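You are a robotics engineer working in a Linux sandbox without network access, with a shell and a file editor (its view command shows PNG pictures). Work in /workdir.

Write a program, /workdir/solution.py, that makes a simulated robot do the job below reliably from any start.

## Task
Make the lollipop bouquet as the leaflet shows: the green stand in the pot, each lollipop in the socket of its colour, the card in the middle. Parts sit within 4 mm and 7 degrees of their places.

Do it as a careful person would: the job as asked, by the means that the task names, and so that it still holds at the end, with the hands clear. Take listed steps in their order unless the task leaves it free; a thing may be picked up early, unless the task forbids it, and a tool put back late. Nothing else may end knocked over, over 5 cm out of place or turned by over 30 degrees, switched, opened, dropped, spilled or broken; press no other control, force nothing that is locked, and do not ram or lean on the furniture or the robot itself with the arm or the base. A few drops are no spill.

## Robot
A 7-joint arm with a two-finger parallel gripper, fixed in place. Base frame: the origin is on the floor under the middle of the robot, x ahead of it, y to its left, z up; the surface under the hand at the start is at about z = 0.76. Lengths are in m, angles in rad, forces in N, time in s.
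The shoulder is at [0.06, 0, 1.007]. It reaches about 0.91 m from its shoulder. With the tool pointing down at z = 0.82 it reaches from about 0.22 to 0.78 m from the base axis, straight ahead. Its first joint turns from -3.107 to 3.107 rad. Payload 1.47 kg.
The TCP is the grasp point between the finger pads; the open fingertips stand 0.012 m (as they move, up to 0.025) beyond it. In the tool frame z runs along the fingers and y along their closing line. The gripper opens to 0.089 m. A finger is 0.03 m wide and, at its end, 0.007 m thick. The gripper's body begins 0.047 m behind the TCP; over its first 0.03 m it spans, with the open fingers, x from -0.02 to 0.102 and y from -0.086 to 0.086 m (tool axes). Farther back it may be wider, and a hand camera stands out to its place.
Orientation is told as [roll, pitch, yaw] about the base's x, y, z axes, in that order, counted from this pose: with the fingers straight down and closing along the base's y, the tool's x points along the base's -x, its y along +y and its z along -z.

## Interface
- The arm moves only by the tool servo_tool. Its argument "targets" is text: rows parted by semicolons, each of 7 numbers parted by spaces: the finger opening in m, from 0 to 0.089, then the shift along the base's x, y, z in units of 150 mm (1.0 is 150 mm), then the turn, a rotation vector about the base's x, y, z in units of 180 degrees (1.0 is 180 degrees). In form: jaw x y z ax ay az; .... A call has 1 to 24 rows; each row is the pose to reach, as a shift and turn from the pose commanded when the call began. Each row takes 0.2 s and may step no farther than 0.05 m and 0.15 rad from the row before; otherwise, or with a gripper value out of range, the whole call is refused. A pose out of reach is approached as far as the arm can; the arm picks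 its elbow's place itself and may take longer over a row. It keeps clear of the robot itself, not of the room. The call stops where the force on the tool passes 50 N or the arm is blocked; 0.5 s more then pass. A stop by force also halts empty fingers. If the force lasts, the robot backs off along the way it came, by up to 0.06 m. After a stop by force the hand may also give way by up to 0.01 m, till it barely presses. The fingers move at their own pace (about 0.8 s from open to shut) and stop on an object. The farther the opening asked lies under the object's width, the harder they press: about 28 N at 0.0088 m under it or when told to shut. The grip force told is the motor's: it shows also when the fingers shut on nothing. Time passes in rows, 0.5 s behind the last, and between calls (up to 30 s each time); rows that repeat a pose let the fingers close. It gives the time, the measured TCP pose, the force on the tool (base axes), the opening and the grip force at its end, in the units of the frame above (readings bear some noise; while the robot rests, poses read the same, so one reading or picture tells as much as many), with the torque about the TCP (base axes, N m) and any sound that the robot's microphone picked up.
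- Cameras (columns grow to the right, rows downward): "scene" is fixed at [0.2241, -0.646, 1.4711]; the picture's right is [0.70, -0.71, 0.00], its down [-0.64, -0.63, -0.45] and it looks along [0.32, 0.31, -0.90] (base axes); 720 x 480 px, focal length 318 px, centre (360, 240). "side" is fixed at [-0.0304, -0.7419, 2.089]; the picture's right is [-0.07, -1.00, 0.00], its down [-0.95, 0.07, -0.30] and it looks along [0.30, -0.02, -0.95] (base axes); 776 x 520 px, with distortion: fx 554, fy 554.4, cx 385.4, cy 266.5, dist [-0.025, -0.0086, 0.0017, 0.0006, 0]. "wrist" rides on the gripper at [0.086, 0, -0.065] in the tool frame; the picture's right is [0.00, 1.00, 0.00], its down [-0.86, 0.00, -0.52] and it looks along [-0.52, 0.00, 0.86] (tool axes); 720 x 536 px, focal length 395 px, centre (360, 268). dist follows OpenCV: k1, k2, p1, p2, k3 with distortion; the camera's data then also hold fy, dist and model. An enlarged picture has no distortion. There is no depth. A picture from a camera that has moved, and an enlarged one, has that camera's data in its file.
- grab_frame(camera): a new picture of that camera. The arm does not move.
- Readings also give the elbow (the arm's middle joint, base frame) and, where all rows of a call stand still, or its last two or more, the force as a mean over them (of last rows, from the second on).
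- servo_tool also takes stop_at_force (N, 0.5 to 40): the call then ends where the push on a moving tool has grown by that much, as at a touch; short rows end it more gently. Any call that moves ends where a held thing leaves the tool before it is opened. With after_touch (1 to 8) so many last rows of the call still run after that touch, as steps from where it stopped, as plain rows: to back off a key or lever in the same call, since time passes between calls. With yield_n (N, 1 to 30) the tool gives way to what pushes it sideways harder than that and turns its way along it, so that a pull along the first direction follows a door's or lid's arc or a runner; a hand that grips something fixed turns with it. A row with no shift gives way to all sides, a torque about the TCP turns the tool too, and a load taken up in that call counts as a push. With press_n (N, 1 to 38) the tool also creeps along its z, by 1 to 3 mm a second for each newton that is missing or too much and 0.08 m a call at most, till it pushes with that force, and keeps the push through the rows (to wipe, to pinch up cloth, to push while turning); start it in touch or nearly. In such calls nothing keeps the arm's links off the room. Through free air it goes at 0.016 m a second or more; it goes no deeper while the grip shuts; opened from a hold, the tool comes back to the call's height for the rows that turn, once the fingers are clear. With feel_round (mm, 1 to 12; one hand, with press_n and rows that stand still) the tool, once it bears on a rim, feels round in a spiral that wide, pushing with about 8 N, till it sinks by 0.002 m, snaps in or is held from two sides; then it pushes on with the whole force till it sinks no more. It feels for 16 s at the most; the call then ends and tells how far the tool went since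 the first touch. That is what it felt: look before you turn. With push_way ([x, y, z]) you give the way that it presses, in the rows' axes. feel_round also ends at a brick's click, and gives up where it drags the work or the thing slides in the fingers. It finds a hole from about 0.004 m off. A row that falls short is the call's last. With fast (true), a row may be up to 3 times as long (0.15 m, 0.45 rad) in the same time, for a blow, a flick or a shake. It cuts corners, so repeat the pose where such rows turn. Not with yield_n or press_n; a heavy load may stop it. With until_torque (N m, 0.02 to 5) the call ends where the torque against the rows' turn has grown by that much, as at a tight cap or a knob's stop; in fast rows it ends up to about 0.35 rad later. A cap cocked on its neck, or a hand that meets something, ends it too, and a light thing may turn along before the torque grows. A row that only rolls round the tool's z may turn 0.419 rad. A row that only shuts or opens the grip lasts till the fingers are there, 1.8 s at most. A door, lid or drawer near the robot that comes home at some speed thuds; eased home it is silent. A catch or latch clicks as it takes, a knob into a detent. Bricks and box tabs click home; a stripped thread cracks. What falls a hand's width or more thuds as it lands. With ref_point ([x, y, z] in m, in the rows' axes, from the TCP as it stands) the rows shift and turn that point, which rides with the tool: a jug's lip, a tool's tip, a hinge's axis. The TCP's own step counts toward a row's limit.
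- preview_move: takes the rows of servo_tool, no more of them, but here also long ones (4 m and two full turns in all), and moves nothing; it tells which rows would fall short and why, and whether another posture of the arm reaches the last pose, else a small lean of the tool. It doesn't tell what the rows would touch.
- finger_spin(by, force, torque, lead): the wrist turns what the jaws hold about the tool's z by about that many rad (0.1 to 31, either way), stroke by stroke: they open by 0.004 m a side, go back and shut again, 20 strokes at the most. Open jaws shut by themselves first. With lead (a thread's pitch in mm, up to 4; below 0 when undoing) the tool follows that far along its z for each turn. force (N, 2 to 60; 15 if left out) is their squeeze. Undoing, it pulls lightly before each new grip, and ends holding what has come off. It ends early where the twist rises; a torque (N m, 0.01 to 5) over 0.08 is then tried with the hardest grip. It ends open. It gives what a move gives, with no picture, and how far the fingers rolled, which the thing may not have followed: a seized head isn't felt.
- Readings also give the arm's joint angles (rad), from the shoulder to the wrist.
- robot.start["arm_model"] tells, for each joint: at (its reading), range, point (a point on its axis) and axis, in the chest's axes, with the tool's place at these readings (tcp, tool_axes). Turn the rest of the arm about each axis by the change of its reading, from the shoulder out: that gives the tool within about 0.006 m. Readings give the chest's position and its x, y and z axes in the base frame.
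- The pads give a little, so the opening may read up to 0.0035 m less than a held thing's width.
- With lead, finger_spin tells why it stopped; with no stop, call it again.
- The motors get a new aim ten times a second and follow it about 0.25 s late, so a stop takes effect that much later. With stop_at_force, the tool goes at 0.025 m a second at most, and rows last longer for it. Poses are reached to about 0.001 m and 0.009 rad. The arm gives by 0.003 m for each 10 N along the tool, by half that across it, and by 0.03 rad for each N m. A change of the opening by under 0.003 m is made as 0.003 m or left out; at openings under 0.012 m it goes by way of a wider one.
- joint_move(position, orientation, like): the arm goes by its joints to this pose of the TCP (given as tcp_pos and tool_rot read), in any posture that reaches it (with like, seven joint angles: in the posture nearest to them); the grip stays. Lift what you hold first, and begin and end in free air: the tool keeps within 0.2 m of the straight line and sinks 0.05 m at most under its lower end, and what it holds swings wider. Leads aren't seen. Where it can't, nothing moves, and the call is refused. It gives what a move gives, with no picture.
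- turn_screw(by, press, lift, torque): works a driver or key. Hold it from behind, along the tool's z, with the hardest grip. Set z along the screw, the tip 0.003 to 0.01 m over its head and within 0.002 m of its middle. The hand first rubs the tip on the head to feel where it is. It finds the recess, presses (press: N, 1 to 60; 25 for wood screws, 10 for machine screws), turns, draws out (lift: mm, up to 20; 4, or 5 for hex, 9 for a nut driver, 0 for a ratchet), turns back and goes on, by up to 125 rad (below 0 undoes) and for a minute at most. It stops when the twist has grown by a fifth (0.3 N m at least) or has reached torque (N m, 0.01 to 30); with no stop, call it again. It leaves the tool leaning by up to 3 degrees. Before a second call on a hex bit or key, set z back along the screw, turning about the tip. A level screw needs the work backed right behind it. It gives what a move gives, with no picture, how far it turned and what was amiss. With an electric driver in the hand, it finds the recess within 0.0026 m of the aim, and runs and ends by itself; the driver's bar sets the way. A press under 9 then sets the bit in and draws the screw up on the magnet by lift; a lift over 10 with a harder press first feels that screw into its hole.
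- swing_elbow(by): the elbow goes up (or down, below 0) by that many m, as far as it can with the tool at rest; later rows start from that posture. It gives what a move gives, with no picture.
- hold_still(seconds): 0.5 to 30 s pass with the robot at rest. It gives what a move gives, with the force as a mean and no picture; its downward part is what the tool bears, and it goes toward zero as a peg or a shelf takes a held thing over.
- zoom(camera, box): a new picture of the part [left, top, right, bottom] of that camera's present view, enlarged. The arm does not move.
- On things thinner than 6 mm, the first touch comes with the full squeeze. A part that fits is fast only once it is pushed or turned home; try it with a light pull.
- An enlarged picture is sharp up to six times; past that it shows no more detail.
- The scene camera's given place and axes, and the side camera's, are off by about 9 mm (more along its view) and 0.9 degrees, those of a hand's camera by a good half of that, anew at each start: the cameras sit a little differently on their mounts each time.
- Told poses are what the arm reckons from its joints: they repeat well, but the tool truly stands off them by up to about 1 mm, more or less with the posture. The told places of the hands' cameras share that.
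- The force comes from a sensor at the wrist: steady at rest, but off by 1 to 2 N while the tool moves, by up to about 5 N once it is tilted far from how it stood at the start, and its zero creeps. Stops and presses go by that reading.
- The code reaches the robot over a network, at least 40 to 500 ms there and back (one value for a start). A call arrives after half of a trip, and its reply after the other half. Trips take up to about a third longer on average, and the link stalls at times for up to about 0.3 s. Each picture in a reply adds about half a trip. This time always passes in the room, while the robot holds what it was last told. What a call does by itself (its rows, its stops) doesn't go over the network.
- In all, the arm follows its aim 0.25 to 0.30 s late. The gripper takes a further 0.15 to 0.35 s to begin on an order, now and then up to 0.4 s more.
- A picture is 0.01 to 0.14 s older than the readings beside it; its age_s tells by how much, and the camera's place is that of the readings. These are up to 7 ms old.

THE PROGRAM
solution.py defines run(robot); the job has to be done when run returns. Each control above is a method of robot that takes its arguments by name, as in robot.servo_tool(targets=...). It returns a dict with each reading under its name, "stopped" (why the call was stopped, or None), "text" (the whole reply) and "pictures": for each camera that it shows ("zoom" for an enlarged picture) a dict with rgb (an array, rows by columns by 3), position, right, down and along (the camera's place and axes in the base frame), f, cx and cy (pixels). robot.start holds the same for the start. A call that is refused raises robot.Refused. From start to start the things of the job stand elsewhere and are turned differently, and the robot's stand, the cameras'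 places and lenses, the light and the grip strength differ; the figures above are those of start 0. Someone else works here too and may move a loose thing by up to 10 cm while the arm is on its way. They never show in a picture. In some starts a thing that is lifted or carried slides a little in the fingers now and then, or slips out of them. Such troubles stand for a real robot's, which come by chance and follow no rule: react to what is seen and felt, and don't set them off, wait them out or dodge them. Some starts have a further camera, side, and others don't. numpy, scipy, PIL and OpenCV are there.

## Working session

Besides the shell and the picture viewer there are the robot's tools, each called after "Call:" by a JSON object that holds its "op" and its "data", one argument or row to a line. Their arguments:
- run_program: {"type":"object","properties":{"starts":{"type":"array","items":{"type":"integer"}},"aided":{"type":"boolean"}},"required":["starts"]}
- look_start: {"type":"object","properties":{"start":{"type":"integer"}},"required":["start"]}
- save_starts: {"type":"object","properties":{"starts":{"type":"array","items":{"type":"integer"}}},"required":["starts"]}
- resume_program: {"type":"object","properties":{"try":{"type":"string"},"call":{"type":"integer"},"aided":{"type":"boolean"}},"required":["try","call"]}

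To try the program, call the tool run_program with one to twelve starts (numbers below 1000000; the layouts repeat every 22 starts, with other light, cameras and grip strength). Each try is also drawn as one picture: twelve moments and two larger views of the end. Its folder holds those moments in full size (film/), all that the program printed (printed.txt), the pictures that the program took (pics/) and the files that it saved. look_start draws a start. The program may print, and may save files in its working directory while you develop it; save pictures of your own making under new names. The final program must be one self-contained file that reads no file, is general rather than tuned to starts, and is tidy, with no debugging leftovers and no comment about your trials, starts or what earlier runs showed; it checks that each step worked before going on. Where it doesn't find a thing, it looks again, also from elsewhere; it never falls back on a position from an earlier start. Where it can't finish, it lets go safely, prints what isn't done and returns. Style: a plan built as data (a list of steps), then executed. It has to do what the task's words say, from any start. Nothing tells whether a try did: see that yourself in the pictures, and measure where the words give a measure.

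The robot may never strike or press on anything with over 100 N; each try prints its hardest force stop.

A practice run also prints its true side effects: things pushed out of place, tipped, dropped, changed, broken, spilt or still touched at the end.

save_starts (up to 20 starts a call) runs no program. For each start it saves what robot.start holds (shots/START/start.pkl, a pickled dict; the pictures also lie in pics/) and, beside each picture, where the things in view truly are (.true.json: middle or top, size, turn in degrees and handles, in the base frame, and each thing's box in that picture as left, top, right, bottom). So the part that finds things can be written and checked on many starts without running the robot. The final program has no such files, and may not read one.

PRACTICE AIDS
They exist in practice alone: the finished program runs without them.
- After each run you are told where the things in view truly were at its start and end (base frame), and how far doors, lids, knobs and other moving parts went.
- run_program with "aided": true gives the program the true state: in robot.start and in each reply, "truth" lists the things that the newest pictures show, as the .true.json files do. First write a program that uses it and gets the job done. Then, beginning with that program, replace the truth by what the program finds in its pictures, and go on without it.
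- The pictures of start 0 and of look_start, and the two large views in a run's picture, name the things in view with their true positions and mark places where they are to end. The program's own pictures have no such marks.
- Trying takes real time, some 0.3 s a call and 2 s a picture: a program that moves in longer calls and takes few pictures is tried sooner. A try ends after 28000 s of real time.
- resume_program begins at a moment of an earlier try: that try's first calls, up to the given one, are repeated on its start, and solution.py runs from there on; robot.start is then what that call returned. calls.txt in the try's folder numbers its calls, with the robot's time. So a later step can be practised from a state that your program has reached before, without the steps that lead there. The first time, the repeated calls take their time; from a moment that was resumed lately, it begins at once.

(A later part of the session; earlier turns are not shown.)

Call:
{"op": "run_program", "data": {
  "starts": [235,238,239,220,221,222,223]
}}

```text
start 235: the program ran to its end; ended at 544 s after 296 calls; force stops 0; side effects: none; picture: runs/040_start235/film.png
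truly, at the start (base frame, m): pink flower pot middle [0.284, -0.473, 0.802], turned -123.0 degrees; green stand middle [0.205, -0.564, 0.801], turned -125.0 degrees; red lollipop middle [0.532, -0.448, 0.774], turned -133.0 degrees; yellow lollipop middle [0.266, -0.228, 0.76], turned -132.0 degrees; blue lollipop middle [0.34, -0.306, 0.778], turned -38.0 degrees; orange lollipop middle [0.546, -0.281, 0.769], turned 24.0 degrees; purple lollipop middle [0.12, -0.512, 0.778], turned 115.0 degrees; round greeting card middle [0.167, -0.706, 0.867], turned -135.0 degrees; lollipop holder middle [0.428, -0.357, 0.784], turned -135.0 degrees
truly, at the end (base frame, m): pink flower pot middle [0.284, -0.473, 0.802], turned -123.0 degrees; green stand middle [0.284, -0.473, 0.851], turned -123.0 degrees; red lollipop middle [0.248, -0.449, 0.888], turned -68.0 degrees; yellow lollipop middle [0.25, -0.499, 0.888], turned -84.0 degrees; blue lollipop middle [0.299, -0.513, 0.888], turned -1.0 degrees; orange lollipop middle [0.327, -0.471, 0.888], turned -86.0 degrees; purple lollipop middle [0.295, -0.431, 0.888], turned -48.0 degrees; round greeting card middle [0.284, -0.472, 0.917], turned -123.0 degrees; grey work board middle [0.293, -0.491, 0.764], turned -135.0 degrees; lollipop holder middle [0.428, -0.357, 0.784], turned -135.0 degrees; leaflet middle [0.449, -0.718, 0.893], turned -135.0 degrees
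truly, parts that move: upper blank right front tab turns from 90 (shut) to 0 (open) degrees: -0 at the start, -0 to -0 on the way, -0 at the end; lower blank right front tab turns from 90 (shut) to 0 (open) degrees: -0 at the start, -0 to -0 on the way, -0 at the end
The bouquet is done.

start 238: the program ran to its end; ended at 497 s after 273 calls; force stops 0; side effects: none; picture: runs/040_start238/film.png
truly, at the start (base frame, m): pink flower pot middle [0.429, -0.534, 0.802], turned -141.0 degrees; green stand middle [0.214, -0.648, 0.801], turned -154.0 degrees; red lollipop middle [0.557, -0.248, 0.777], turned -60.0 degrees; yellow lollipop middle [0.396, -0.338, 0.774], turned 98.0 degrees; blue lollipop middle [0.326, -0.441, 0.778], turned -46.0 degrees; orange lollipop middle [0.303, -0.522, 0.778], turned -59.0 degrees; purple lollipop middle [0.466, -0.273, 0.775], turned 176.0 degrees; round greeting card middle [0.308, -0.706, 0.867], turned -135.0 degrees; lollipop holder middle [0.569, -0.357, 0.784], turned -135.0 degrees
truly, at the end (base frame, m): pink flower pot middle [0.429, -0.534, 0.802], turned -141.0 degrees; green stand middle [0.429, -0.534, 0.851], turned -141.0 degrees; red lollipop middle [0.403, -0.501, 0.888], turned -87.0 degrees; yellow lollipop middle [0.389, -0.55, 0.888], turned 110.0 degrees; blue lollipop middle [0.432, -0.578, 0.888], turned -27.0 degrees; orange lollipop middle [0.471, -0.546, 0.888], turned 17.0 degrees; purple lollipop middle [0.453, -0.499, 0.888], turned -57.0 degrees; round greeting card middle [0.43, -0.535, 0.917], turned -141.0 degrees; grey work board middle [0.435, -0.491, 0.764], turned -135.0 degrees; leaflet middle [0.59, -0.705, 0.893], turned -135.0 degrees;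 lollipop holder middle [0.569, -0.357, 0.784], turned -135.0 degrees; card holder middle [0.308, -0.703, 0.784], turned -135.0 degrees
The bouquet is done.

start 239: the program ran to its end; ended at 612 s after 350 calls; force stops 0; side effects: none; picture: runs/040_start239/film.png
truly, at the start (base frame, m): pink flower pot middle [0.302, -0.548, 0.802], turned 62.0 degrees; green stand middle [0.172, -0.63, 0.801], turned 67.0 degrees; red lollipop middle [0.3, -0.39, 0.776], turned 49.0 degrees; yellow lollipop middle [0.41, -0.3, 0.778], turned -22.0 degrees; blue lollipop middle [0.572, -0.384, 0.776], turned -44.0 degrees; orange lollipop middle [0.223, -0.406, 0.773], turned 93.0 degrees; purple lollipop middle [0.478, -0.559, 0.778], turned 127.0 degrees; round greeting card middle [0.202, -0.741, 0.867], turned -135.0 degrees; lollipop holder middle [0.463, -0.392, 0.784], turned -135.0 degrees
truly, at the end (base frame, m): pink flower pot middle [0.302, -0.548, 0.802], turned 62.0 degrees; green stand middle [0.303, -0.548, 0.851], turned -118.0 degrees; red lollipop middle [0.265, -0.528, 0.888], turned 94.0 degrees; yellow lollipop middle [0.272, -0.578, 0.888], turned 97.0 degrees; blue lollipop middle [0.322, -0.586, 0.888], turned 4.0 degrees; orange lollipop middle [0.345, -0.541, 0.888], turned 120.0 degrees; purple lollipop middle [0.31, -0.505, 0.888], turned 160.0 degrees; round greeting card middle [0.303, -0.548, 0.917], turned -118.0 degrees; grey work board middle [0.329, -0.527, 0.764], turned -135.0 degrees; lollipop holder middle [0.463, -0.392, 0.784], turned -135.0 degrees; leaflet middle [0.504, -0.718, 0.893], turned -135.0 degrees; card holder middle [0.202, -0.739, 0.784], turned -135.0 degrees
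truly, parts that move: upper blank right front tab turns from 90 (shut) to 0 (open) degrees: -0 at the start, -0 to -0 on the way, -0 at the end
Trouble with the green stand in the pot: a move was stopped.
The bouquet is done.

start 220: the program ran to its end; ended at 619 s after 292 calls; force stops 0; side effects: none; picture: runs/040_start220/film.png
truly, at the start (base frame, m): pink flower pot middle [0.416, -0.587, 0.802], turned -45.0 degrees; green stand middle [0.166, -0.605, 0.801], turned -89.0 degrees; red lollipop middle [0.333, -0.521, 0.778], turned -78.0 degrees; yellow lollipop middle [0.713, -0.273, 0.769], turned 78.0 degrees; blue lollipop middle [0.289, -0.457, 0.775], turned 57.0 degrees; orange lollipop middle [0.535, -0.2, 0.769], turned -118.0 degrees; purple lollipop middle [0.422, -0.38, 0.778], turned 168.0 degrees; round greeting card middle [0.273, -0.741, 0.867], turned -135.0 degrees; lollipop holder middle [0.534, -0.392, 0.784], turned -135.0 degrees; grey work board middle [0.4, -0.527, 0.764], turned -135.0 degrees
truly, at the end (base frame, m): pink flower pot middle [0.416, -0.587, 0.802], turned -45.0 degrees; green stand middle [0.417, -0.587, 0.851], turned -135.0 degrees; red lollipop middle [0.386, -0.557, 0.888], turned -62.0 degrees; yellow lollipop middle [0.379, -0.607, 0.888], turned 61.0 degrees; blue lollipop middle [0.423, -0.63, 0.888], turned 5.0 degrees; orange lollipop middle [0.459, -0.594, 0.888], turned -7.0 degrees; purple lollipop middle [0.435, -0.549, 0.888], turned 70.0 degrees; round greeting card middle [0.416, -0.587, 0.917], turned -134.0 degrees; grey work board middle [0.4, -0.527, 0.764], turned -135.0 degrees; leaflet middle [0.552, -0.757, 0.893], turned -135.0 degrees; lollipop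 holder middle [0.534, -0.392, 0.784], turned -135.0 degrees; card holder middle [0.272, -0.74, 0.784], turned -135.0 degrees
truly, parts that move: upper blank right front tab turns from 90 (shut) to 0 (open) degrees: -0 at the start, -0 to -0 on the way, -0 at the end; lower blank right front tab turns from 90 (shut) to 0 (open) degrees: -0 at the start, -0 to -0 on the way, -0 at the end; upper blank front wall turns from 90 (shut) to 0 (open) degrees: 0 at the start, 0 to 0 on the way, 0 at the end; lower blank front wall turns from 90 (shut) to 0 (open) degrees: 0 at the start, 0 to 0 on the way, 0 at the end; upper blank right wall turns from 90 (shut) to 0 (open) degrees: 0 at the start, 0 to 0 on the way, 0 at the end
The bouquet is done.

start 221: the program ran to its end; ended at 587 s after 296 calls; force stops 0; side effects: none; picture: runs/040_start221/film.png
truly, at the start (base frame, m): pink flower pot middle [0.362, -0.569, 0.802], turned 127.0 degrees; green stand middle [0.141, -0.674, 0.801], turned 106.0 degrees; red lollipop middle [0.522, -0.28, 0.774], turned 148.0 degrees; yellow lollipop middle [0.254, -0.529, 0.777], turned 31.0 degrees; blue lollipop middle [0.427, -0.47, 0.778], turned 41.0 degrees; orange lollipop middle [0.296, -0.468, 0.777], turned -147.0 degrees; purple lollipop middle [0.628, -0.407, 0.774], turned -45.0 degrees; round greeting card middle [0.247, -0.768, 0.867], turned -135.0 degrees; grey work board middle [0.373, -0.554, 0.764], turned -135.0 degrees; lollipop holder middle [0.508, -0.419, 0.784], turned -135.0 degrees
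truly, at the end (base frame, m): pink flower pot middle [0.362, -0.569, 0.802], turned 127.0 degrees; green stand middle [0.363, -0.569, 0.851], turned -143.0 degrees; red lollipop middle [0.337, -0.535, 0.888], turned 150.0 degrees; yellow lollipop middle [0.322, -0.584, 0.888], turned 124.0 degrees; blue lollipop middle [0.363, -0.613, 0.888], turned 151.0 degrees; orange lollipop middle [0.404, -0.582, 0.888], turned 15.0 degrees; purple lollipop middle [0.388, -0.534, 0.888], turned -75.0 degrees; round greeting card middle [0.364, -0.57, 0.917], turned -143.0 degrees; grey work board middle [0.373, -0.554, 0.764], turned -135.0 degrees; lollipop holder middle [0.508, -0.419, 0.784], turned -135.0 degrees; leaflet middle [0.545, -0.746, 0.893], turned -135.0 degrees; card holder middle [0.247, -0.766, 0.784], turned -135.0 degrees
The bouquet is done.

start 222: the program ran to its end; ended at 586 s after 361 calls; force stops 0; side effects: none; picture: runs/040_start222/film.png
truly, at the start (base frame, m): pink flower pot middle [0.354, -0.529, 0.802], turned -32.0 degrees; green stand middle [0.203, -0.564, 0.801], turned -173.0 degrees; red lollipop middle [0.678, -0.328, 0.769], turned -134.0 degrees; yellow lollipop middle [0.376, -0.373, 0.778], turned -66.0 degrees; blue lollipop middle [0.47, -0.546, 0.778], turned -59.0 degrees; orange lollipop middle [0.643, -0.41, 0.778], turned 103.0 degrees; purple lollipop middle [0.48, -0.318, 0.778], turned -78.0 degrees; round greeting card middle [0.273, -0.741, 0.867], turned -135.0 degrees
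truly, at the end (base frame, m): pink flower pot middle [0.354, -0.529, 0.802], turned -31.0 degrees; green stand middle [0.354, -0.529, 0.851], turned -121.0 degrees; red lollipop middle [0.318, -0.507, 0.888], turned 156.0 degrees; yellow lollipop middle [0.322, -0.557, 0.888], turned 96.0 degrees; blue lollipop middle [0.37, -0.569, 0.888], turned -56.0 degrees; orange lollipop middle [0.397, -0.525, 0.888], turned -11.0 degrees; purple lollipop middle [0.364, -0.487, 0.888], turned -83.0 degrees; round greeting card middle [0.355, -0.529, 0.917], turned -121.0 degrees; grey work board middle [0.4, -0.527, 0.764], turned -135.0 degrees; lollipop holder middle [0.534, -0.392, 0.784], turned -135.0 degrees; card holder middle [0.272, -0.739, 0.784], turned -135.0 degrees
truly, parts that move: upper blank right front tab turns from 90 (shut) to 0 (open) degrees: -0 at the start, -0 to -0 on the way, -0 at the end; lower blank right front tab turns from 90 (shut) to 0 (open) degrees: -0 at the start, -0 to -0 on the way, -0 at the end
Trouble with the blue lollipop in its socket: the blue lollipop left the fingers.
Trouble with the orange lollipop in its socket: the orange lollipop is not where it was.
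The bouquet is done.

start 223: the program ran to its end; ended at 546 s after 323 calls; force stops 0; side effects: none; picture: runs/040_start223/film.png
truly, at the start (base frame, m): pink flower pot middle [0.383, -0.535, 0.802], turned 58.0 degrees; green stand middle [0.156, -0.663, 0.801], turned -12.0 degrees; red lollipop middle [0.643, -0.424, 0.773], turned -7.0 degrees; yellow lollipop middle [0.622, -0.511, 0.78], turned 129.0 degrees; blue lollipop middle [0.587, -0.509, 0.777], turned 175.0 degrees; orange lollipop middle [0.357, -0.402, 0.777], turned -107.0 degrees; purple lollipop middle [0.465, -0.328, 0.778], turned -42.0 degrees; round greeting card middle [0.237, -0.776, 0.867], turned -135.0 degrees
truly, at the end (base frame, m): pink flower pot middle [0.383, -0.535, 0.802], turned 58.0 degrees; green stand middle [0.382, -0.535, 0.851], turned -122.0 degrees; red lollipop middle [0.346, -0.513, 0.888], turned -142.0 degrees; yellow lollipop middle [0.35, -0.563, 0.888], turned 82.0 degrees; blue lollipop middle [0.399, -0.575, 0.888], turned -11.0 degrees; orange lollipop middle [0.425, -0.532, 0.888], turned -56.0 degrees; purple lollipop middle [0.393, -0.493, 0.888], turned -83.0 degrees; round greeting card middle [0.382, -0.534, 0.917], turned -121.0 degrees; grey work board middle [0.364, -0.562, 0.764], turned -135.0 degrees; lollipop holder middle [0.499, -0.428, 0.784], turned -135.0 degrees; leaflet middle [0.518, -0.796, 0.893], turned -135.0 degrees
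truly, parts that move: upper blank right front tab turns from 90 (shut) to 0 (open) degrees: -0 at the start, -0 to -0 on the way, -0 at the end
Trouble with the green stand in the pot: the stand is not where it was.
The bouquet is done.
```

```bash
cd /workdir; python3 dev/sum.py '040*' 2>&1 | tail -60; grep -n -B12 -A16 "a move was stopped" runs/040_start239/log.txt | cut -c1-220 | head -80
```

```text
040_start220  | stand>pot h1 1.0/3.81 ok | red>stand h0 1.0/3.91 ok | orange>stand h0 1.0/3.17 ok | purple>stand h0 1.0/3.82 ok | yellow>board h0 1.0/3.82 ok | blue>board h0 1.0/3.91 turned13.1 ok | yellow>stand h0 1.0/3.49 ok | blue>stand h0 0.62/2.54 ok | card>stand h1 1.0/3.09 ok | turn -35.7
040_start221  | yellow>board h1 0.74/1.72 ok moved:yellow,6.5 | orange>board h0 1.0/3.45 ok | stand>pot h1 1.0/3.88 ok | yellow>stand h0 1.0/3.77 ok | blue>stand h0 0.31/2.83 ok | orange>stand h0 1.0/3.9 route-7 refused ok | red>stand h0 0.13/1.73 ok | purple>stand h0 0.32/1.43 ok | card>stand h1 1.0/3.06 ok | turn -35.1
040_start222  | stand>pot h1 1.0/3.95 turned5.0 ok | red>stand h0 1.0/3.87 ok | yellow>stand h0 1.0/3.66 ok | purple>stand h0 1.0/3.85 ok | blue>board h1 1.0/2.48 SLIP@247.7 !the blue lollipop left the fingers | orange>board h0 0.46/2.82 refit:orange,0.33,88 !the orange lollipop is not where it was | blue>stand h0 0.04/0.37 ok | orange>board h0 0.52/3.19 ok moved:orange,5.3 | orange>stand h0 1.0/3.65 ok | card>stand h1 1.0/3.19 ok | turn -41.9
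040_start223  | yellow>board h1 0.57/0.17 ok | stand>pot h1 1.0/3.81 refit:stand,0.11,236 !the stand is not where it was | stand>pot h1 1.0/3.82 ok | red>stand h0 1.0/3.89 ok | yellow>stand h0 0.22/3.02 route-7 ok | blue>stand h0 0.12/2.65 refit:stand,0.94,2 ok | orange>stand h0 1.0/3.1 ok | purple>stand h0 0.15/2.98 ok | card>stand h1 1.0/3.06 ok | turn -36.1
040_start235  | stand>pot h1 1.0/3.98 ok | red>stand h0 0.67/3.26 refit:stand,0.0,1 ok | yellow>stand h0 0.58/2.76 ok | orange>stand h0 1.0/3.81 ok | blue>board h0 0.59/1.49 ok | purple>board h0 1.0/3.55 ok | blue>stand h0 1.0/3.3 ok | purple>stand h0 0.89/3.19 ok | card>stand h1 1.0/3.07 ok turned4.5 | turn -36.9
040_start238  | stand>pot h1 1.0/3.97 ok | red>stand h0 0.72/3.45 refit:stand,0.84,2 ok | yellow>stand h0 0.18/3.06 ok | blue>stand h0 0.93/3.62 refit:stand,0.0,1 refit:stand,0.92,15 ok | orange>stand h0 1.0/3.92 ok | purple>stand h0 1.0/2.96 ok | card>stand h1 1.0/3.08 ok | turn -36.2
040_start239  | stand>pot h1 1.0/3.77 SLIP@59.3 !a move was stopped | stand>pot h1 1.0/3.78 ok | red>stand h0 0.16/2.9 ok | orange>stand h0 1.0/3.88 ok | yellow>stand h0 0.23/2.06 ok | blue>board h1 1.0/2.08 ok moved:blue,6.0 | purple>board h0 0.73/1.08 route-23 ok | blue>stand h0 1.0/3.58 ok | purple>stand h0 1.0/3.52 ok | card>stand h1 1.0/3.06 ok | turn -37.5
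115-    self.bring(berth)
116-    ~~~~~~~~~~^^^^^^^
117-  File "solution.py", line 1885, in bring
118-    self.travel(delivery.posture)
119-    ~~~~~~~~~~~^^^^^^^^^^^^^^^^^^
120-  File "solution.py", line 1723, in travel
121-    self.arm.travel(posture, solids_of(self.poses, but=[self.part]))
122-    ~~~~~~~~~~~~~~~^^^^^^^^^^^^^^^^^^^^^^^^^^^^^^^^^^^^^^^^^^^^^^^^^
123-  File "solution.py", line 1149, in travel
124-    if not self.jump(stop):
125-           ~~~~~~~~~^^^^^^
126-  File "solution.py", line 1142, in jump
127:    raise Trouble("a move was stopped")
128:<run_path>.Trouble: a move was stopped
129-
130-    . 60.1 [ 172.3 -629.5  942.5] 0.0052 0.1 [ 0.1  0.  -0.2]  
131-    . 61.5 [ 172.3 -629.4  942.5] 0.0352 0.0 [ 0.  -0.1 -0.2]  
132-route 0 [-46.  47.] 0.25 0.25 3
133-    . 62.8 [ 172.6 -630.   967.7] 0.0352 0.0 [0.  0.  0.2]  
134-jump off by 0.0 
135-    . 65.6 [ 479.7 -163.4 1067. ] 0.0352 0.0 [-0.1 -0.7  0.1]  
136-jump off by 0.01 
137-    . 67.2 [ 479.8 -162.  1041.7] 0.0352 0.0 [-0.1 -0.8  0.3]  
138-jump off by 0.01 
139-    . 69.0 [ 479.8 -162.  1041.7] 0.0884 0.1 [ 0.  -0.9  0.3]  
140-  picture 10
141-route 10 [47. 47.] 0 0 2
142-    . 70.9 [ 515.9 -252.9 1055.8] 0.0884 0.1 [-0.1 -0.3  0.4]  
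143-jump off by 0.13 [ 0.13  0.   -0.13 -0.    0.    0.   -0.  ]
144-    . 72.7 [ 551.4 -343.5 1070.1] 0.0884 0.1 [ 0.  -0.2  0.1]  
```

```bash
cd /workdir; cat src/m7_arm.py
```

```text
# ---------------------------------------------------------------- moving the arm

POINTING_DOWN = np.diag([-1.0, 1.0, -1.0])


class Trouble(Exception):
    """A step did not work out."""


class NoWay(Trouble):
    """The arm cannot get to a posture."""


class Arm:
    """The arm with its gripper and hand camera."""

    def __init__(self, robot):
        self.robot = robot
        self.kinematics = Kinematics(robot.start)
        self.mount, self.errors = np.eye(4), np.zeros(7)
        self.note(robot.start)
        self.jaw = min(self.width, WIDE_OPEN)
        self.load = NO_LOAD
        self.offset = robot.start["pictures"]["wrist"]["position"] - put(self.pose, CAMERA_AT)

    def note(self, reply):
        """Takes in the readings of a reply and tells why the call was stopped, if it was."""
        told = frame(reply["tcp_pos"], Rotation.from_euler("xyz", reply["tool_rot"]).as_matrix() @ POINTING_DOWN)
        self.joints = np.array(reply["joint angles"])
        self.pose = self.kinematics.drift(self.joints, self.errors) @ told
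        self.width = reply["width"]
        log("    .", reply.get("time"), (self.pose[:3, 3] * 1e3).round(1), self.width, reply["grip_force"], np.array(reply["contact_force"]), reply.get("stopped") or "", reply.get("sound") or "")
        return reply.get("stopped")

    def follow(self, poses, **options):
        rows = [[self.jaw, *(pose[:3, 3] - self.pose[:3, 3]) / 0.15,
                 *turn_between(self.pose[:3, :3], pose[:3, :3]) / np.pi] for pose in poses]
        targets = "; ".join(" ".join(f"{number:.6f}" for number in row) for row in rows)
        try:
            return self.note(self.robot.servo_tool(targets=targets, **options))
        except self.robot.Refused as refusal:
            return str(refusal)

    def move(self, goal, step=0.025, **options):
        """Goes straight to the pose and tells why it stopped short, if it did."""
        poses = between(self.pose, goal, step, 0.1)[1:]
        while len(poses) > 22:
            stopped, poses = self.follow(poses[:22], **options), poses[22:]
            if stopped:
                return stopped
        return self.follow([*poses, goal], **options)

    def glide(self, goal, **options):
        if self.move(goal, **options):
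            raise Trouble("a move was stopped")

    def grip(self, jaw):
        if jaw != self.jaw:
            self.jaw = jaw
            self.follow([self.pose])

    def picture(self):
        view = View(self.robot.grab_frame(camera="wrist")["pictures"]["wrist"], self.offset, self.width, self.joints)
        view.correct(self.kinematics.drift(self.joints, self.errors), self.mount)
        self.pose = view.tool
        return view

    def gaps_to(self, joints, solids):
        """How far arm, hand and load stay from each solid in each posture."""
        poses = self.kinematics.forward(joints)
        tips, _, body = hand_beads(round(self.width, 3))
        return np.minimum(gaps_to(poses, np.vstack([tips[::3], body, self.load]), solids),
                          self.kinematics.gaps_to(joints, solids))

    def route(self, posture, solids):
        """Postures that lead to the given one with the TCP near the straight line, or above it.

        The way may be tight at its ends, and very tight only at a solid that is so near there; else it is wide."""
        ends = np.array([self.joints, posture])
        places, tight = self.kinematics.forward(ends)[:, :3, 3], self.gaps_to(ends, solids) - 0.003
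        tight = np.minimum(tight, np.maximum(tight.min(0), 0.018))
        stride, drawback = (0.7, 2.0) if len(self.load) else (1.2, 0.3)
        shares = span(0, 1, stride / max(np.abs(ends[1] - ends[0]).max(), 0.1))[:, None]
        detours = itertools.product((0, 0.025, 0.05, 0.08, 0.12, 0.18, 0.25), (0, 0.06, 0.12, 0.25))
        best = -np.inf, None
        for lift, inward in sorted(detours, key=lambda detour: detour[0] + drawback * detour[1]):
            plain = ends[0] + shares * (ends[1] - ends[0])
            poses = self.kinematics.forward(plain)
            poses[:, :3, 3] = places[0] + shares * (places[1] - places[0]) + lift * Z
            poses[:, :2, 3] *= 1 - inward
            joints, merit = self.kinematics.solve(poses, plain)
            stops = [ends[0], *joints[(merit > 0) & (np.abs(joints[:, None] - ends).max(2).min(1) > 0.02)], ends[1]]
            path = np.vstack([np.linspace(a, b, 2 + int(np.abs(b - a).max() / 0.04)) for a, b in zip(stops, stops[1:])])
            gaps = self.gaps_to(path, solids)
            wanted = np.minimum((tight[:, None] + 0.08 * np.abs(path[:, None] - ends).max(2)).min(2), 0.04)
            spare = (gaps - wanted).min()
            if spare > best[0] and (gaps.min(1) > tight.min(1, initial=0.008)).all():
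                best = spare, stops[1:]
            if spare >= 0:
                break
        log("route", round(best[0] * 1e3), (tight.min(0) * 1e3).round(), lift, inward, len(best[1] or ()))
        if best[1] is None:
            raise NoWay("there is no free way")
        return best[1]

    def jump(self, posture, halvings=2):
        """One move by the joints, or two shorter ones where the robot refuses it; False if it refuses those too."""
        pose = self.kinematics.forward(posture)[0]
        rpy = Rotation.from_matrix(pose[:3, :3] @ POINTING_DOWN).as_euler("xyz")
        try:
            reply = self.robot.joint_move(position=pose[:3, 3].tolist(), orientation=rpy.tolist(),
                                          like=posture.tolist())
        except self.robot.Refused:
            log("refused", halvings, self.joints.round(3).tolist(), posture.round(3).tolist(), pose[:3, 3].round(3))
            halfway = (self.joints + posture) / 2
            return halvings > 0 and self.jump(halfway, halvings - 1) and self.jump(posture, halvings - 1)
        if self.note(reply):
            raise Trouble("a move was stopped")
        log("jump off by", np.abs(self.joints - posture).max().round(2), (self.joints - posture).round(2) if np.abs(self.joints - posture).max() > .1 else "")
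        return True

    def travel(self, posture, solids):
        """Goes to the posture through free air. Postures that the robot refuses are barred from later plans."""
        for stop in self.route(posture, solids):
            if not self.jump(stop):
                self.kinematics.barred = np.vstack([self.kinematics.barred, stop])
                raise NoWay("the robot refuses the move")

    def face(self, target, distance, side, solids):
        """Brings the camera to look at the target, as nearly from the given side as it can; False if it cannot."""
        outward = np.arctan2(*(target - self.kinematics.shoulder)[1::-1])
        sides = np.vstack([unit(side), Z, heading(*grid(np.radians(range(0, 360, 30)), [1.3, 1.05, 0.8]).T)])
        options = [(2 * angle(way, side) + 0.25 * abs(roll) + 4 * farther, way, roll, farther) for way in sides
                   for roll in (0, 0.7, -0.7, 1.4, -1.4) for farther in (0, 0.08)]
        options.sort(key=lambda option: option[0])
        for first in range(0, len(options), 30):
            batch = options[first:first + 30]
            cameras = np.array([along(target + (distance + farther) * way, -way, np.cross(heading(outward + roll), way))
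                                for _, way, roll, farther in batch])
            joints, merit = self.kinematics.postures(cameras @ inverse(NOMINAL_MOUNT))
            good = (merit > 0.08) & (self.gaps_to(joints, solids) > 0.03).all(0)
            if good.any():
                with suppress(NoWay):
                    self.travel(joints[good.argmax()], solids)
                    self.grip(self.jaw if len(self.load) else WIDE_OPEN)
                    return True
        return False
```

Call:
{"op": "run_program", "data": {
  "starts": [224,225,226,227,228,229,230,231]
}}

```text
start 224: the program ran to its end; ended at 560 s after 245 calls; force stops 0; side effects: none; picture: runs/041_start224/film.png
truly, at the start (base frame, m): pink flower pot middle [0.417, -0.488, 0.802], turned -68.0 degrees; green stand middle [0.245, -0.683, 0.801], turned 101.0 degrees; red lollipop middle [0.691, -0.213, 0.769], turned -173.0 degrees; yellow lollipop middle [0.597, -0.277, 0.777], turned -61.0 degrees; blue lollipop middle [0.382, -0.591, 0.778], turned -126.0 degrees; orange lollipop middle [0.519, -0.288, 0.773], turned -172.0 degrees; purple lollipop middle [0.518, -0.544, 0.778], turned 163.0 degrees; round greeting card middle [0.344, -0.741, 0.867], turned -135.0 degrees; grey work board middle [0.47, -0.527, 0.764], turned -135.0 degrees
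truly, at the end (base frame, m): pink flower pot middle [0.417, -0.488, 0.802], turned -68.0 degrees; green stand middle [0.418, -0.488, 0.851], turned -158.0 degrees; red lollipop middle [0.402, -0.448, 0.888], turned 166.0 degrees; yellow lollipop middle [0.375, -0.492, 0.888], turned 118.0 degrees; blue lollipop middle [0.408, -0.53, 0.888], turned -15.0 degrees; orange lollipop middle [0.454, -0.51, 0.888], turned -25.0 degrees; purple lollipop middle [0.451, -0.46, 0.888], turned -60.0 degrees; round greeting card middle [0.418, -0.487, 0.917], turned -157.0 degrees; grey work board middle [0.47, -0.527, 0.764], turned -135.0 degrees; lollipop holder middle [0.605, -0.392, 0.784], turned -135.0 degrees
The bouquet is done.

start 225: the program ran to its end; ended at 667 s after 354 calls; force stops 0; side effects: none; picture: runs/041_start225/film.png
truly, at the start (base frame, m): pink flower pot middle [0.254, -0.576, 0.802], turned 73.0 degrees; green stand middle [0.098, -0.707, 0.801], turned 161.0 degrees; red lollipop middle [0.532, -0.408, 0.778], turned -141.0 degrees; yellow lollipop middle [0.424, -0.35, 0.778], turned 111.0 degrees; blue lollipop middle [0.589, -0.496, 0.777], turned 137.0 degrees; orange lollipop middle [0.356, -0.503, 0.778], turned -126.0 degrees; purple lollipop middle [0.541, -0.519, 0.778], turned 153.0 degrees; round greeting card middle [0.196, -0.819, 0.867], turned -135.0 degrees; lollipop holder middle [0.456, -0.47, 0.784], turned -135.0 degrees; grey work board middle [0.322, -0.605, 0.764], turned -135.0 degrees
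truly, at the end (base frame, m): pink flower pot middle [0.254, -0.576, 0.802], turned 73.0 degrees; green stand middle [0.254, -0.575, 0.851], turned -107.0 degrees; red lollipop middle [0.213, -0.563, 0.888], turned 112.0 degrees; yellow lollipop middle [0.23, -0.611, 0.888], turned 35.0 degrees; blue lollipop middle [0.28, -0.61, 0.888], turned 72.0 degrees; orange lollipop middle [0.295, -0.561, 0.888], turned 20.0 degrees; purple lollipop middle [0.253, -0.532, 0.888], turned 171.0 degrees; round greeting card middle [0.254, -0.575, 0.917], turned -106.0 degrees; grey work board middle [0.322, -0.605, 0.764], turned -135.0 degrees; lollipop holder middle [0.456, -0.47, 0.784], turned -135.0 degrees
truly, parts that move: upper blank right front tab turns from 90 (shut) to 0 (open) degrees: -0 at the start, -0 to -0 on the way, -0 at the end; lower blank right front tab turns from 90 (shut) to 0 (open) degrees: -0 at the start, -0 to -0 on the way, -0 at the end
Trouble with the card in the middle: a move was stopped.
The bouquet is done.

start 226: the program ran to its end; ended at 686 s after 360 calls; force stops 0; side effects: none; picture: runs/041_start226/film.png
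truly, at the start (base frame, m): pink flower pot middle [0.425, -0.485, 0.802], turned 132.0 degrees; green stand middle [0.214, -0.607, 0.801], turned -8.0 degrees; red lollipop middle [0.328, -0.382, 0.773], turned 57.0 degrees; yellow lollipop middle [0.75, -0.311, 0.769], turned 39.0 degrees; blue lollipop middle [0.49, -0.3, 0.778], turned 142.0 degrees; orange lollipop middle [0.351, -0.547, 0.778], turned -157.0 degrees; purple lollipop middle [0.296, -0.498, 0.778], turned 4.0 degrees; round greeting card middle [0.291, -0.724, 0.867], turned -133.0 degrees
truly, at the end (base frame, m): pink flower pot middle [0.425, -0.485, 0.802], turned 132.0 degrees; green stand middle [0.426, -0.485, 0.851], turned -138.0 degrees; red lollipop middle [0.397, -0.453, 0.888], turned -56.0 degrees; yellow lollipop middle [0.386, -0.503, 0.888], turned 124.0 degrees; blue lollipop middle [0.43, -0.528, 0.888], turned -117.0 degrees; orange lollipop middle [0.468, -0.494, 0.888], turned 21.0 degrees; purple lollipop middle [0.447, -0.448, 0.888], turned -31.0 degrees; round greeting card middle [0.426, -0.485, 0.917], turned -138.0 degrees; grey work board middle [0.41, -0.505, 0.764], turned -133.0 degrees; lollipop holder middle [0.54, -0.366, 0.784], turned -133.0 degrees; leaflet middle [0.583, -0.714, 0.893], turned -134.0 degrees
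truly, parts that move: upper blank right front tab turns from 90 (shut) to 0 (open) degrees: -0 at the start, -0 to -0 on the way, -0 at the end; lower blank right front tab turns from 90 (shut) to 0 (open) degrees: -0 at the start, -0 to -0 on the way, -0 at the end
Trouble with the yellow lollipop in its socket: the yellow lollipop has moved.
The bouquet is done.

start 227: the program ran to its end; ended at 416 s after 235 calls; force stops 0; side effects: none; picture: runs/041_start227/film.png
truly, at the start (base frame, m): pink flower pot middle [0.239, -0.686, 0.802], turned 87.0 degrees; green stand middle [0.112, -0.574, 0.801], turned 11.0 degrees; red lollipop middle [0.264, -0.564, 0.778], turned 116.0 degrees; yellow lollipop middle [0.309, -0.347, 0.773], turned 89.0 degrees; blue lollipop middle [0.538, -0.499, 0.775], turned -129.0 degrees; orange lollipop middle [0.33, -0.456, 0.778], turned -176.0 degrees; purple lollipop middle [0.306, -0.279, 0.764], turned -79.0 degrees; round greeting card middle [0.167, -0.776, 0.867], turned -135.0 degrees; grey work board middle [0.294, -0.562, 0.764], turned -135.0 degrees
truly, at the end (base frame, m): pink flower pot middle [0.239, -0.686, 0.802], turned 87.0 degrees; green stand middle [0.24, -0.687, 0.851], turned -93.0 degrees; red lollipop middle [0.197, -0.684, 0.888], turned 80.0 degrees; yellow lollipop middle [0.224, -0.727, 0.888], turned 169.0 degrees; blue lollipop middle [0.273, -0.714, 0.888], turned -20.0 degrees; orange lollipop middle [0.276, -0.663, 0.888], turned -112.0 degrees; purple lollipop middle [0.229, -0.645, 0.888], turned -54.0 degrees; round greeting card middle [0.24, -0.687, 0.917], turned -93.0 degrees; card holder middle [0.166, -0.774, 0.784], turned -135.0 degrees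; leaflet middle [0.449, -0.788, 0.893], turned -135.0 degrees; grey work board middle [0.294, -0.562, 0.764], turned -135.0 degrees
The bouquet is done.

start 228: the program ran to its end; ended at 592 s after 327 calls; force stops 0; side effects: none; picture: runs/041_start228/film.png
truly, at the start (base frame, m): pink flower pot middle [0.4, -0.503, 0.802], turned -68.0 degrees; green stand middle [0.202, -0.583, 0.801], turned -6.0 degrees; red lollipop middle [0.661, -0.328, 0.774], turned 4.0 degrees; yellow lollipop middle [0.62, -0.273, 0.769], turned -148.0 degrees; blue lollipop middle [0.353, -0.599, 0.778], turned -137.0 degrees; orange lollipop middle [0.325, -0.366, 0.777], turned -111.0 degrees; purple lollipop middle [0.595, -0.413, 0.778], turned -26.0 degrees; round greeting card middle [0.238, -0.706, 0.867], turned -135.0 degrees; lollipop holder middle [0.499, -0.357, 0.784], turned -135.0 degrees; grey work board middle [0.364, -0.491, 0.764], turned -135.0 degrees
truly, at the end (base frame, m): pink flower pot middle [0.401, -0.504, 0.802], turned -68.0 degrees; green stand middle [0.401, -0.504, 0.851], turned -158.0 degrees; red lollipop middle [0.385, -0.464, 0.888], turned -14.0 degrees; yellow lollipop middle [0.358, -0.507, 0.888], turned -14.0 degrees; blue lollipop middle [0.39, -0.546, 0.888], turned -1.0 degrees; orange lollipop middle [0.438, -0.526, 0.888], turned 76.0 degrees; purple lollipop middle [0.434, -0.476, 0.888], turned -60.0 degrees; round greeting card middle [0.401, -0.504, 0.917], turned -158.0 degrees; grey work board middle [0.364, -0.491, 0.764], turned -135.0 degrees; lollipop holder middle [0.499, -0.357, 0.784], turned -135.0 degrees; leaflet middle [0.535, -0.694, 0.893], turned -135.0 degrees
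truly, parts that move: upper blank right front tab turns from 90 (shut) to 0 (open) degrees: -0 at the start, -0 to -0 on the way, -0 at the end; lower blank right front tab turns from 90 (shut) to 0 (open) degrees: -0 at the start, -0 to -0 on the way, -0 at the end
The bouquet is done.

start 229: the program ran to its end; ended at 674 s after 339 calls; force stops 0; side effects: none; picture: runs/041_start229/film.png
truly, at the start (base frame, m): pink flower pot middle [0.496, 0.197, 0.802], turned 146.0 degrees; green stand middle [0.656, 0.112, 0.801], turned -33.0 degrees; red lollipop middle [0.395, 0.121, 0.774], turned 70.0 degrees; yellow lollipop middle [0.378, 0.222, 0.788], turned -131.0 degrees; blue lollipop middle [0.526, 0.431, 0.794], turned 15.0 degrees; orange lollipop middle [0.331, 0.237, 0.778], turned 52.0 degrees; purple lollipop middle [0.338, 0.499, 0.769], turned -28.0 degrees; round greeting card middle [0.741, 0.061, 0.867], turned -45.0 degrees; grey work board middle [0.527, 0.188, 0.764], turned -45.0 degrees; lollipop holder middle [0.392, 0.322, 0.784], turned -45.0 degrees
truly, at the end (base frame, m): pink flower pot middle [0.497, 0.197, 0.802], turned 146.0 degrees; green stand middle [0.497, 0.197, 0.851], turned -34.0 degrees; red lollipop middle [0.473, 0.162, 0.888], turned -34.0 degrees; yellow lollipop middle [0.523, 0.164, 0.888], turned -97.0 degrees; blue lollipop middle [0.537, 0.211, 0.888], turned 35.0 degrees; orange lollipop middle [0.495, 0.24, 0.888], turned 12.0 degrees; purple lollipop middle [0.456, 0.21, 0.888], turned 147.0 degrees; round greeting card middle [0.497, 0.198, 0.917], turned -34.0 degrees; grey work board middle [0.527, 0.188, 0.764], turned -45.0 degrees; lollipop holder middle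 [0.392, 0.322, 0.784], turned -45.0 degrees; leaflet middle [0.753, 0.343, 0.893], turned -45.0 degrees
truly, parts that move: upper blank right front tab turns from 90 (shut) to 0 (open) degrees: -0 at the start, -0 to -0 on the way, -0 at the end; upper blank right wall turns from 90 (shut) to 0 (open) degrees: 0 at the start, 0 to 0 on the way, 0 at the end; lower blank right front tab turns from 90 (shut) to 0 (open) degrees: -0 at the start, -0 to -0 on the way, -0 at the end
The bouquet is done.

start 230: the program ran to its end; ended at 719 s after 313 calls; force stops 0; side effects: none; picture: runs/041_start230/film.png
truly, at the start (base frame, m): pink flower pot middle [0.34, -0.641, 0.802], turned -35.0 degrees; green stand middle [0.35, -0.442, 0.801], turned -47.0 degrees; red lollipop middle [0.617, -0.421, 0.778], turned 145.0 degrees; yellow lollipop middle [0.311, -0.514, 0.781], turned -7.0 degrees; blue lollipop middle [0.515, -0.283, 0.778], turned -99.0 degrees; orange lollipop middle [0.416, -0.333, 0.775], turned 21.0 degrees; purple lollipop middle [0.436, -0.577, 0.778], turned -140.0 degrees; round greeting card middle [0.273, -0.741, 0.867], turned -135.0 degrees; grey work board middle [0.4, -0.527, 0.764], turned -135.0 degrees; card holder middle [0.272, -0.739, 0.784], turned -135.0 degrees
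truly, at the end (base frame, m): pink flower pot middle [0.341, -0.641, 0.802], turned -35.0 degrees; green stand middle [0.34, -0.641, 0.851], turned -125.0 degrees; red lollipop middle [0.305, -0.617, 0.888], turned 91.0 degrees; yellow lollipop middle [0.306, -0.667, 0.888], turned -42.0 degrees; blue lollipop middle [0.354, -0.682, 0.888], turned 0.0 degrees; orange lollipop middle [0.383, -0.64, 0.888], turned -44.0 degrees; purple lollipop middle [0.353, -0.6, 0.888], turned -35.0 degrees; round greeting card middle [0.34, -0.642, 0.917], turned 53.0 degrees; card holder middle [0.272, -0.74, 0.784], turned -135.0 degrees; grey work board middle [0.4, -0.527, 0.764], turned -135.0 degrees; leaflet middle [0.587, -0.726, 0.893], turned -135.0 degrees
truly, parts that move: upper blank right front tab turns from 90 (shut) to 0 (open) degrees: -0 at the start, -0 to -0 on the way, -0 at the end
The bouquet is done.

start 231: the program ran to its end; ended at 7342 s after 3390 calls; force stops 0; side effects: pop red on the floor; pop purple on the floor; picture: runs/041_start231/film.png
truly, at the start (base frame, m): pink flower pot middle [0.368, -0.486, 0.802], turned 133.0 degrees; green stand middle [0.219, -0.651, 0.801], turned -118.0 degrees; red lollipop middle [0.62, -0.413, 0.795], turned -95.0 degrees; yellow lollipop middle [0.51, -0.454, 0.778], turned -100.0 degrees; blue lollipop middle [0.426, -0.405, 0.778], turned 77.0 degrees; orange lollipop middle [0.273, -0.536, 0.778], turned -162.0 degrees; purple lollipop middle [0.501, -0.236, 0.773], turned -95.0 degrees; round greeting card middle [0.308, -0.706, 0.867], turned -135.0 degrees; lollipop holder middle [0.569, -0.357, 0.784], turned -135.0 degrees; grey work board middle [0.435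, -0.491, 0.764], turned -135.0 degrees
truly, at the end (base frame, m): pink flower pot middle [0.355, -0.484, 0.802], turned 135.0 degrees; green stand middle [0.354, -0.485, 0.851], turned -135.0 degrees; red lollipop middle [0.501, 0.149, 0.009], turned -34.0 degrees; yellow lollipop middle [0.316, -0.504, 0.888], turned 98.0 degrees; blue lollipop middle [0.36, -0.527, 0.888], turned 173.0 degrees; orange lollipop middle [0.397, -0.492, 0.888], turned -8.0 degrees; purple lollipop middle [0.295, 0.174, 0.009], turned 4.0 degrees; round greeting card middle [0.305, -0.706, 0.867], turned -134.0 degrees; grey work board middle [0.434, -0.492, 0.764], turned -135.0 degrees; lollipop holder middle [0.569, -0.357, 0.784], turned -135.0 degrees; card holder middle [0.307, -0.704, 0.784], turned -135.0 degrees
le with the purple lollipop in its socket: the purple lollipop left the fingers.
Trouble with the red lollipop in its socket: the red lollipop does not go in.
Trouble with the yellow lollipop in its socket: the yellow lollipop has moved.
Trouble with the red lollipop in its socket: the red lollipop does not go in.
Trouble with the yellow lollipop in its socket: the yellow lollipop does not go in.
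Trouble with the orange lollipop within reach: the orange lollipop has moved.
Trouble with the purple lollipop in its socket: the purple lollipop does not go in.
Trouble with the red lollipop in its socket: the red lollipop does not go in.
Trouble with the yellow lollipop in its socket: a move was stopped.
Trouble with the orange lollipop within reach: the orange lollipop has moved.
Trouble with the purple lollipop in its socket: the purple lollipop does not go in.
Trouble with the red lollipop in its socket: the red lollipop does not go in.
Trouble with the orange lollipop within reach: the orange lollipop is not where it was.
Trouble with the red lollipop in its socket: the red lollipop does not go in.
Trouble with the purple lollipop in its socket: the purple lollipop does not go in.
Trouble with the red lollipop in its socket: the red lollipop has moved.
Trouble with the purple lollipop in its socket: the purple lollipop does not go in.
Trouble with the red lollipop in its socket: the red lollipop does not go in.
Trouble while looking around: the red lollipop was not found.
Trouble with the purple lollipop in its socket: the purple lollipop does not go in.
Trouble with the red lollipop within reach: the red lollipop is not where it was.
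Trouble while looking around: the red lollipop was not found.
Trouble with the purple lollipop in its socket: a move was stopped.
Trouble while looking around: the purple lollipop was not found.
Trouble with the red lollipop in its socket: the red lollipop was not found.
Trouble while looking around: the red lollipop was not found.
Trouble with the purple lollipop in its socket: the purple lollipop was not found.
Trouble while looking around: the purple lollipop was not found.
Trouble with the red lollipop within reach: the red lollipop is not where it was.
Trouble while looking around: the red lollipop was not found.
Trouble with the orange lollipop within reach: the orange lollipop has moved.
Not done: the red lollipop in its socket; the purple lollipop in its socket; the card in the middle; the card facing the red lollipop.
```

```bash
cd /workdir; python3 dev/sum.py '041*' 2>&1 | cut -c1-2500; head -30 runs/041_start231/printed.txt
```

```text
041_start224  | stand>pot h1 1.0/3.74 ok | red>stand h0 1.0/3.9 ok | yellow>stand h0 0.92/3.59 ok | blue>stand h0 1.0/3.87 ok | orange>stand h0 1.0/3.69 ok | purple>stand h0 0.33/3.06 route-7 refused ok | card>stand h1 1.0/3.05 ok | turn -36.1
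041_start225  | stand>pot h1 1.0/3.75 ok | yellow>stand h0 0.51/3.01 turned4.2 refit:stand,0.0,1 ok | orange>stand h0 1.0/3.77 SHORT31.5 ok | red>board h0 0.71/-0.02 ok | blue>stand h0 0.44/1.45 ok | purple>stand h0 0.11/1.81 ok | red>stand h0 0.85/3.74 route-18 route-11 ok | card>stand h1 0.97/2.99 turned4.3 refit:stand,0.74,28 SHORT11.9 refit:stand,0.0,1 !a move was stopped SHORT3.3 | card>stand h1 0.37/2.75 ok | turn 38.5 refit:card,0.53,79
041_start226  | orange>board h1 0.28/2.01 ok | stand>pot h1 1.0/3.8 ok | blue>stand h0 0.65/3.32 ok | orange>stand h0 1.0/3.4 ok | purple>stand h0 0.6/2.84 ok | red>board h0 1.0/3.67 ok | yellow>board h1 0.88/0.98 moved:yellow,9.4 refit:yellow,0.48,51 !the yellow lollipop has moved | red>stand h0 1.0/3.85 ok | yellow>board h1 0.4/1.61 ok | yellow>stand h0 1.0/3.75 ok | card>stand h1 1.0/3.05 ok | turn -35.7
041_start227  | stand>pot h1 1.0/3.62 ok | red>stand h0 1.0/3.75 ok | yellow>stand h0 1.0/3.12 refit:stand,0.93,26 ok | blue>stand h0 0.16/2.8 turned4.0 ok | orange>stand h0 1.0/3.42 ok | purple>stand h0 1.0/3.66 turned4.4 ok | card>stand h1 0.67/2.16 refit:stand,0.0,1 refit:stand,0.89,27 ok | turn 23.2
041_start228  | stand>pot h1 1.0/3.76 ok | blue>stand h0 0.81/3.6 ok | purple>stand h0 0.48/2.62 ok | red>board h0 0.46/3.3 ok | yellow>board h0 0.47/3.26 ok | orange>board h0 1.0/2.99 ok | red>stand h0 1.0/3.64 ok | yellow>stand h0 1.0/3.75 ok | orange>stand h0 0.36/2.87 ok | card>stand h1 1.0/3.05 ok | turn -37.3
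041_start229  | blue>board h1 0.78/1.09 ok moved:blue,5.5 | stand>pot h1 1.0/3.87 ok | red>stand h0 0.47/3.17 ok moved:red,5.1 | blue>stand h0 1.0/3.33 refit:stand,0.0,1 ok | yellow>board h0 0.34/-0.01 ok | orange>stand h0 0.13/1.35 ok | purple>board h0 0.99/1.49 ok | yellow>stand h0 0.96/3.63 ok | purple>stand h0 1.0/3.51 ok | card>stand h1 1.0/3.08 ok | turn -36.3
041_start230  | yellow>board h0 0.12/2.5 ok moved:yellow,4.9 | stand>pot h1 1.0/3.71 turned4.3 ok | yellow>stand h0 0.99/3.69 refit:stand,0.0,1 turned4.7 refit:stand,0.87,23 ok | blue>stand h0 1.0/3.55 refit:stand,0.0,1 refit:stand,0.88,29 ok | orange>stand h0 0.39/2.37 ok | purple>stand h0 1.0/3.89 ok | red>board h0 0.6/1.17 ok | red>stand h0 0.65/3.11 ok | card>stand h1 1.0/2.68 refit:stand,0.0,1 refit:stand,0.78,18 ok | turn 69.6 | shove card 1.0 [13. 27.  0.] | turn 36.2 | shove card 1.0 [-5. 30.  0.]
041_start231  | stand>pot h1 1.0/3.95 moved:pot,5.8 ok | blue>board h1 0.5/0.7 moved:blue,4.9 !the blue lollipop has moved | blue>board h1 0.26/2.03 moved:blue,6.8 !the blue lollipop has moved | blue>board h1 0.26/2.03 moved:blue,6.7 !the blue lollipop has moved | blue>board h1 0.26/2.03 moved:blue,6.8 !the blue lollipop has moved | red>stand h0 0.04/2.97 moved:red,4.7 moved:stand,6.6 SHORT6.3 turned4.2 SHORT27.5 SHORT5.3 turned3.6 SHORT6.6 turned3.9 SHORT6.5 turned4.3 SHORT6.8 turned4.2 !the red lollipop does not go in ok | orange>stand h0 0.75/3.44 moved:orange,4.9 refit:stand,0.25,208 moved:stand,5.9 ok moved:orange,5.3 | purple>stand h0 1.0/3.43 refit:purple,0.55,118 refit:purple,0.45,118 SHORT12.1 turned4.6 SHORT26.2 SHORT10.5 turned4.2 SHORT25.7 SHORT12.8 !the purple lollipop left the fingers | purple>board h1 0.74/2.28 moved:purple,5.8 SHORT4.2 moved:purple,5.2 | red>stand h0 1.0/3.92 moved:stand,7.2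 SHORT7.5 turned4.2 SHORT26.1 SHORT7.9 turned4.5 moved:stand,7.2 SHORT7.4 turned4.7 SHORT7.2 turned4.4 SHORT24.2 SHORT7.9 turned4.8 !the red lollipop does not go in ok | yellow>board h0 0.49/0.59 moved:yellow,8.8 !the yellow lollipop has moved | blue>board h1 0.29/1.26 moved:blue,6.8 turned6.1 turned3.8 ok | purple>stand h0 1.0/3.88 moved:purple,5.3 moved:stand,7.1 ok | red>stand h0 1.0/3.7 refit:stand,0.0,1 moved:stand,8.2 SHORT25.3 SHORT2.3 refit:stand,0.0,1 SHORT4.5 refit:stand,0.0,1 refit:stand,0.87,23 SHORT4.4 refit:stand,0.0,1 refit:stand,0.0,1 SHORT24.5 SHORT4.2 turned3.6 refit:stand,0.0,1 refit:stand,0.0,1 SHORT23.9 SHORT4.9 !the red lollipop does not go in ok | purple>board h1 0.79/0.86 refit:purple,0.16,14 turned5.4 ok | yellow>stand h0 0.12/1.22 refit:stand,0.0,1 refit:stand,0.39,37 refit:stand,0.0,1 refit:stand,0.23,32 turned3.7 refit:stand,0.0,1 moved:stand,9.9 ok turned5.0 refit:stand,0.57,127 refit:stand,0.0,1 refit:stand,0.93,22 SHORT23.1 ok turned4.8 refit:stand,0.57,112 refit:stand,0.0,1 refit:stand,0.64,3 SHORT21.6 SHORT4.0 turned4.1 !the yellow lollipop does not go in ok | blue>stand h0 0.81/3.47 moved:blue,5.0 refit:stand,0.28,185 refit:stand,0.28,185 moved:stand,8.6 ok moved:blue,4.7 | orange>board h1 0.51/-0.21 moved:orange,8.4 !the orange lollipop has moved | purple>stand h0 0.59/3.36 refit:stand,0.34,57 refit:stand,0.31,57 refit:stand,0.27,68 turned4.6 refit:stand,0.32,102 refit:stand,0.23,127 !the purple lollipop does not go in ok | red>stand h0 1.0/3.88 moved:stand,8.2 SHORT8.3 turned3.7 SHORT8.2 turned4.0 refit:stand,0.85,6 SH
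Trouble with the blue lollipop within reach: the blue lollipop has moved.
Trouble with the blue lollipop within reach: the blue lollipop has moved.
Trouble with the blue lollipop within reach: the blue lollipop has moved.
Trouble with the blue lollipop within reach: the blue lollipop has moved.
Trouble with the red lollipop in its socket: the red lollipop does not go in.
Trouble with the purple lollipop in its socket: the purple lollipop left the fingers.
Trouble with the red lollipop in its socket: the red lollipop does not go in.
Trouble with the yellow lollipop in its socket: the yellow lollipop has moved.
Trouble with the red lollipop in its socket: the red lollipop does not go in.
Trouble with the yellow lollipop in its socket: the yellow lollipop does not go in.
Trouble with the orange lollipop within reach: the orange lollipop has moved.
Trouble with the purple lollipop in its socket: the purple lollipop does not go in.
Trouble with the red lollipop in its socket: the red lollipop does not go in.
Trouble with the yellow lollipop in its socket: a move was stopped.
Trouble with the orange lollipop within reach: the orange lollipop has moved.
Trouble with the purple lollipop in its socket: the purple lollipop does not go in.
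Trouble with the red lollipop in its socket: the red lollipop does not go in.
Trouble with the orange lollipop within reach: the orange lollipop is not where it was.
Trouble with the red lollipop in its socket: the red lollipop does not go in.
Trouble with the purple lollipop in its socket: the purple lollipop does not go in.
Trouble with the red lollipop in its socket: the red lollipop has moved.
Trouble with the purple lollipop in its socket: the purple lollipop does not go in.
Trouble with the red lollipop in its socket: the red lollipop does not go in.
Trouble while looking around: the red lollipop was not found.
Trouble with the purple lollipop in its socket: the purple lollipop does not go in.
Trouble with the red lollipop within reach: the red lollipop is not where it was.
Trouble while looking around: the red lollipop was not found.
Trouble with the purple lollipop in its socket: a move was stopped.
Trouble while looking around: the purple lollipop was not found.
Trouble with the red lollipop in its socket: the red lollipop was not found.
```

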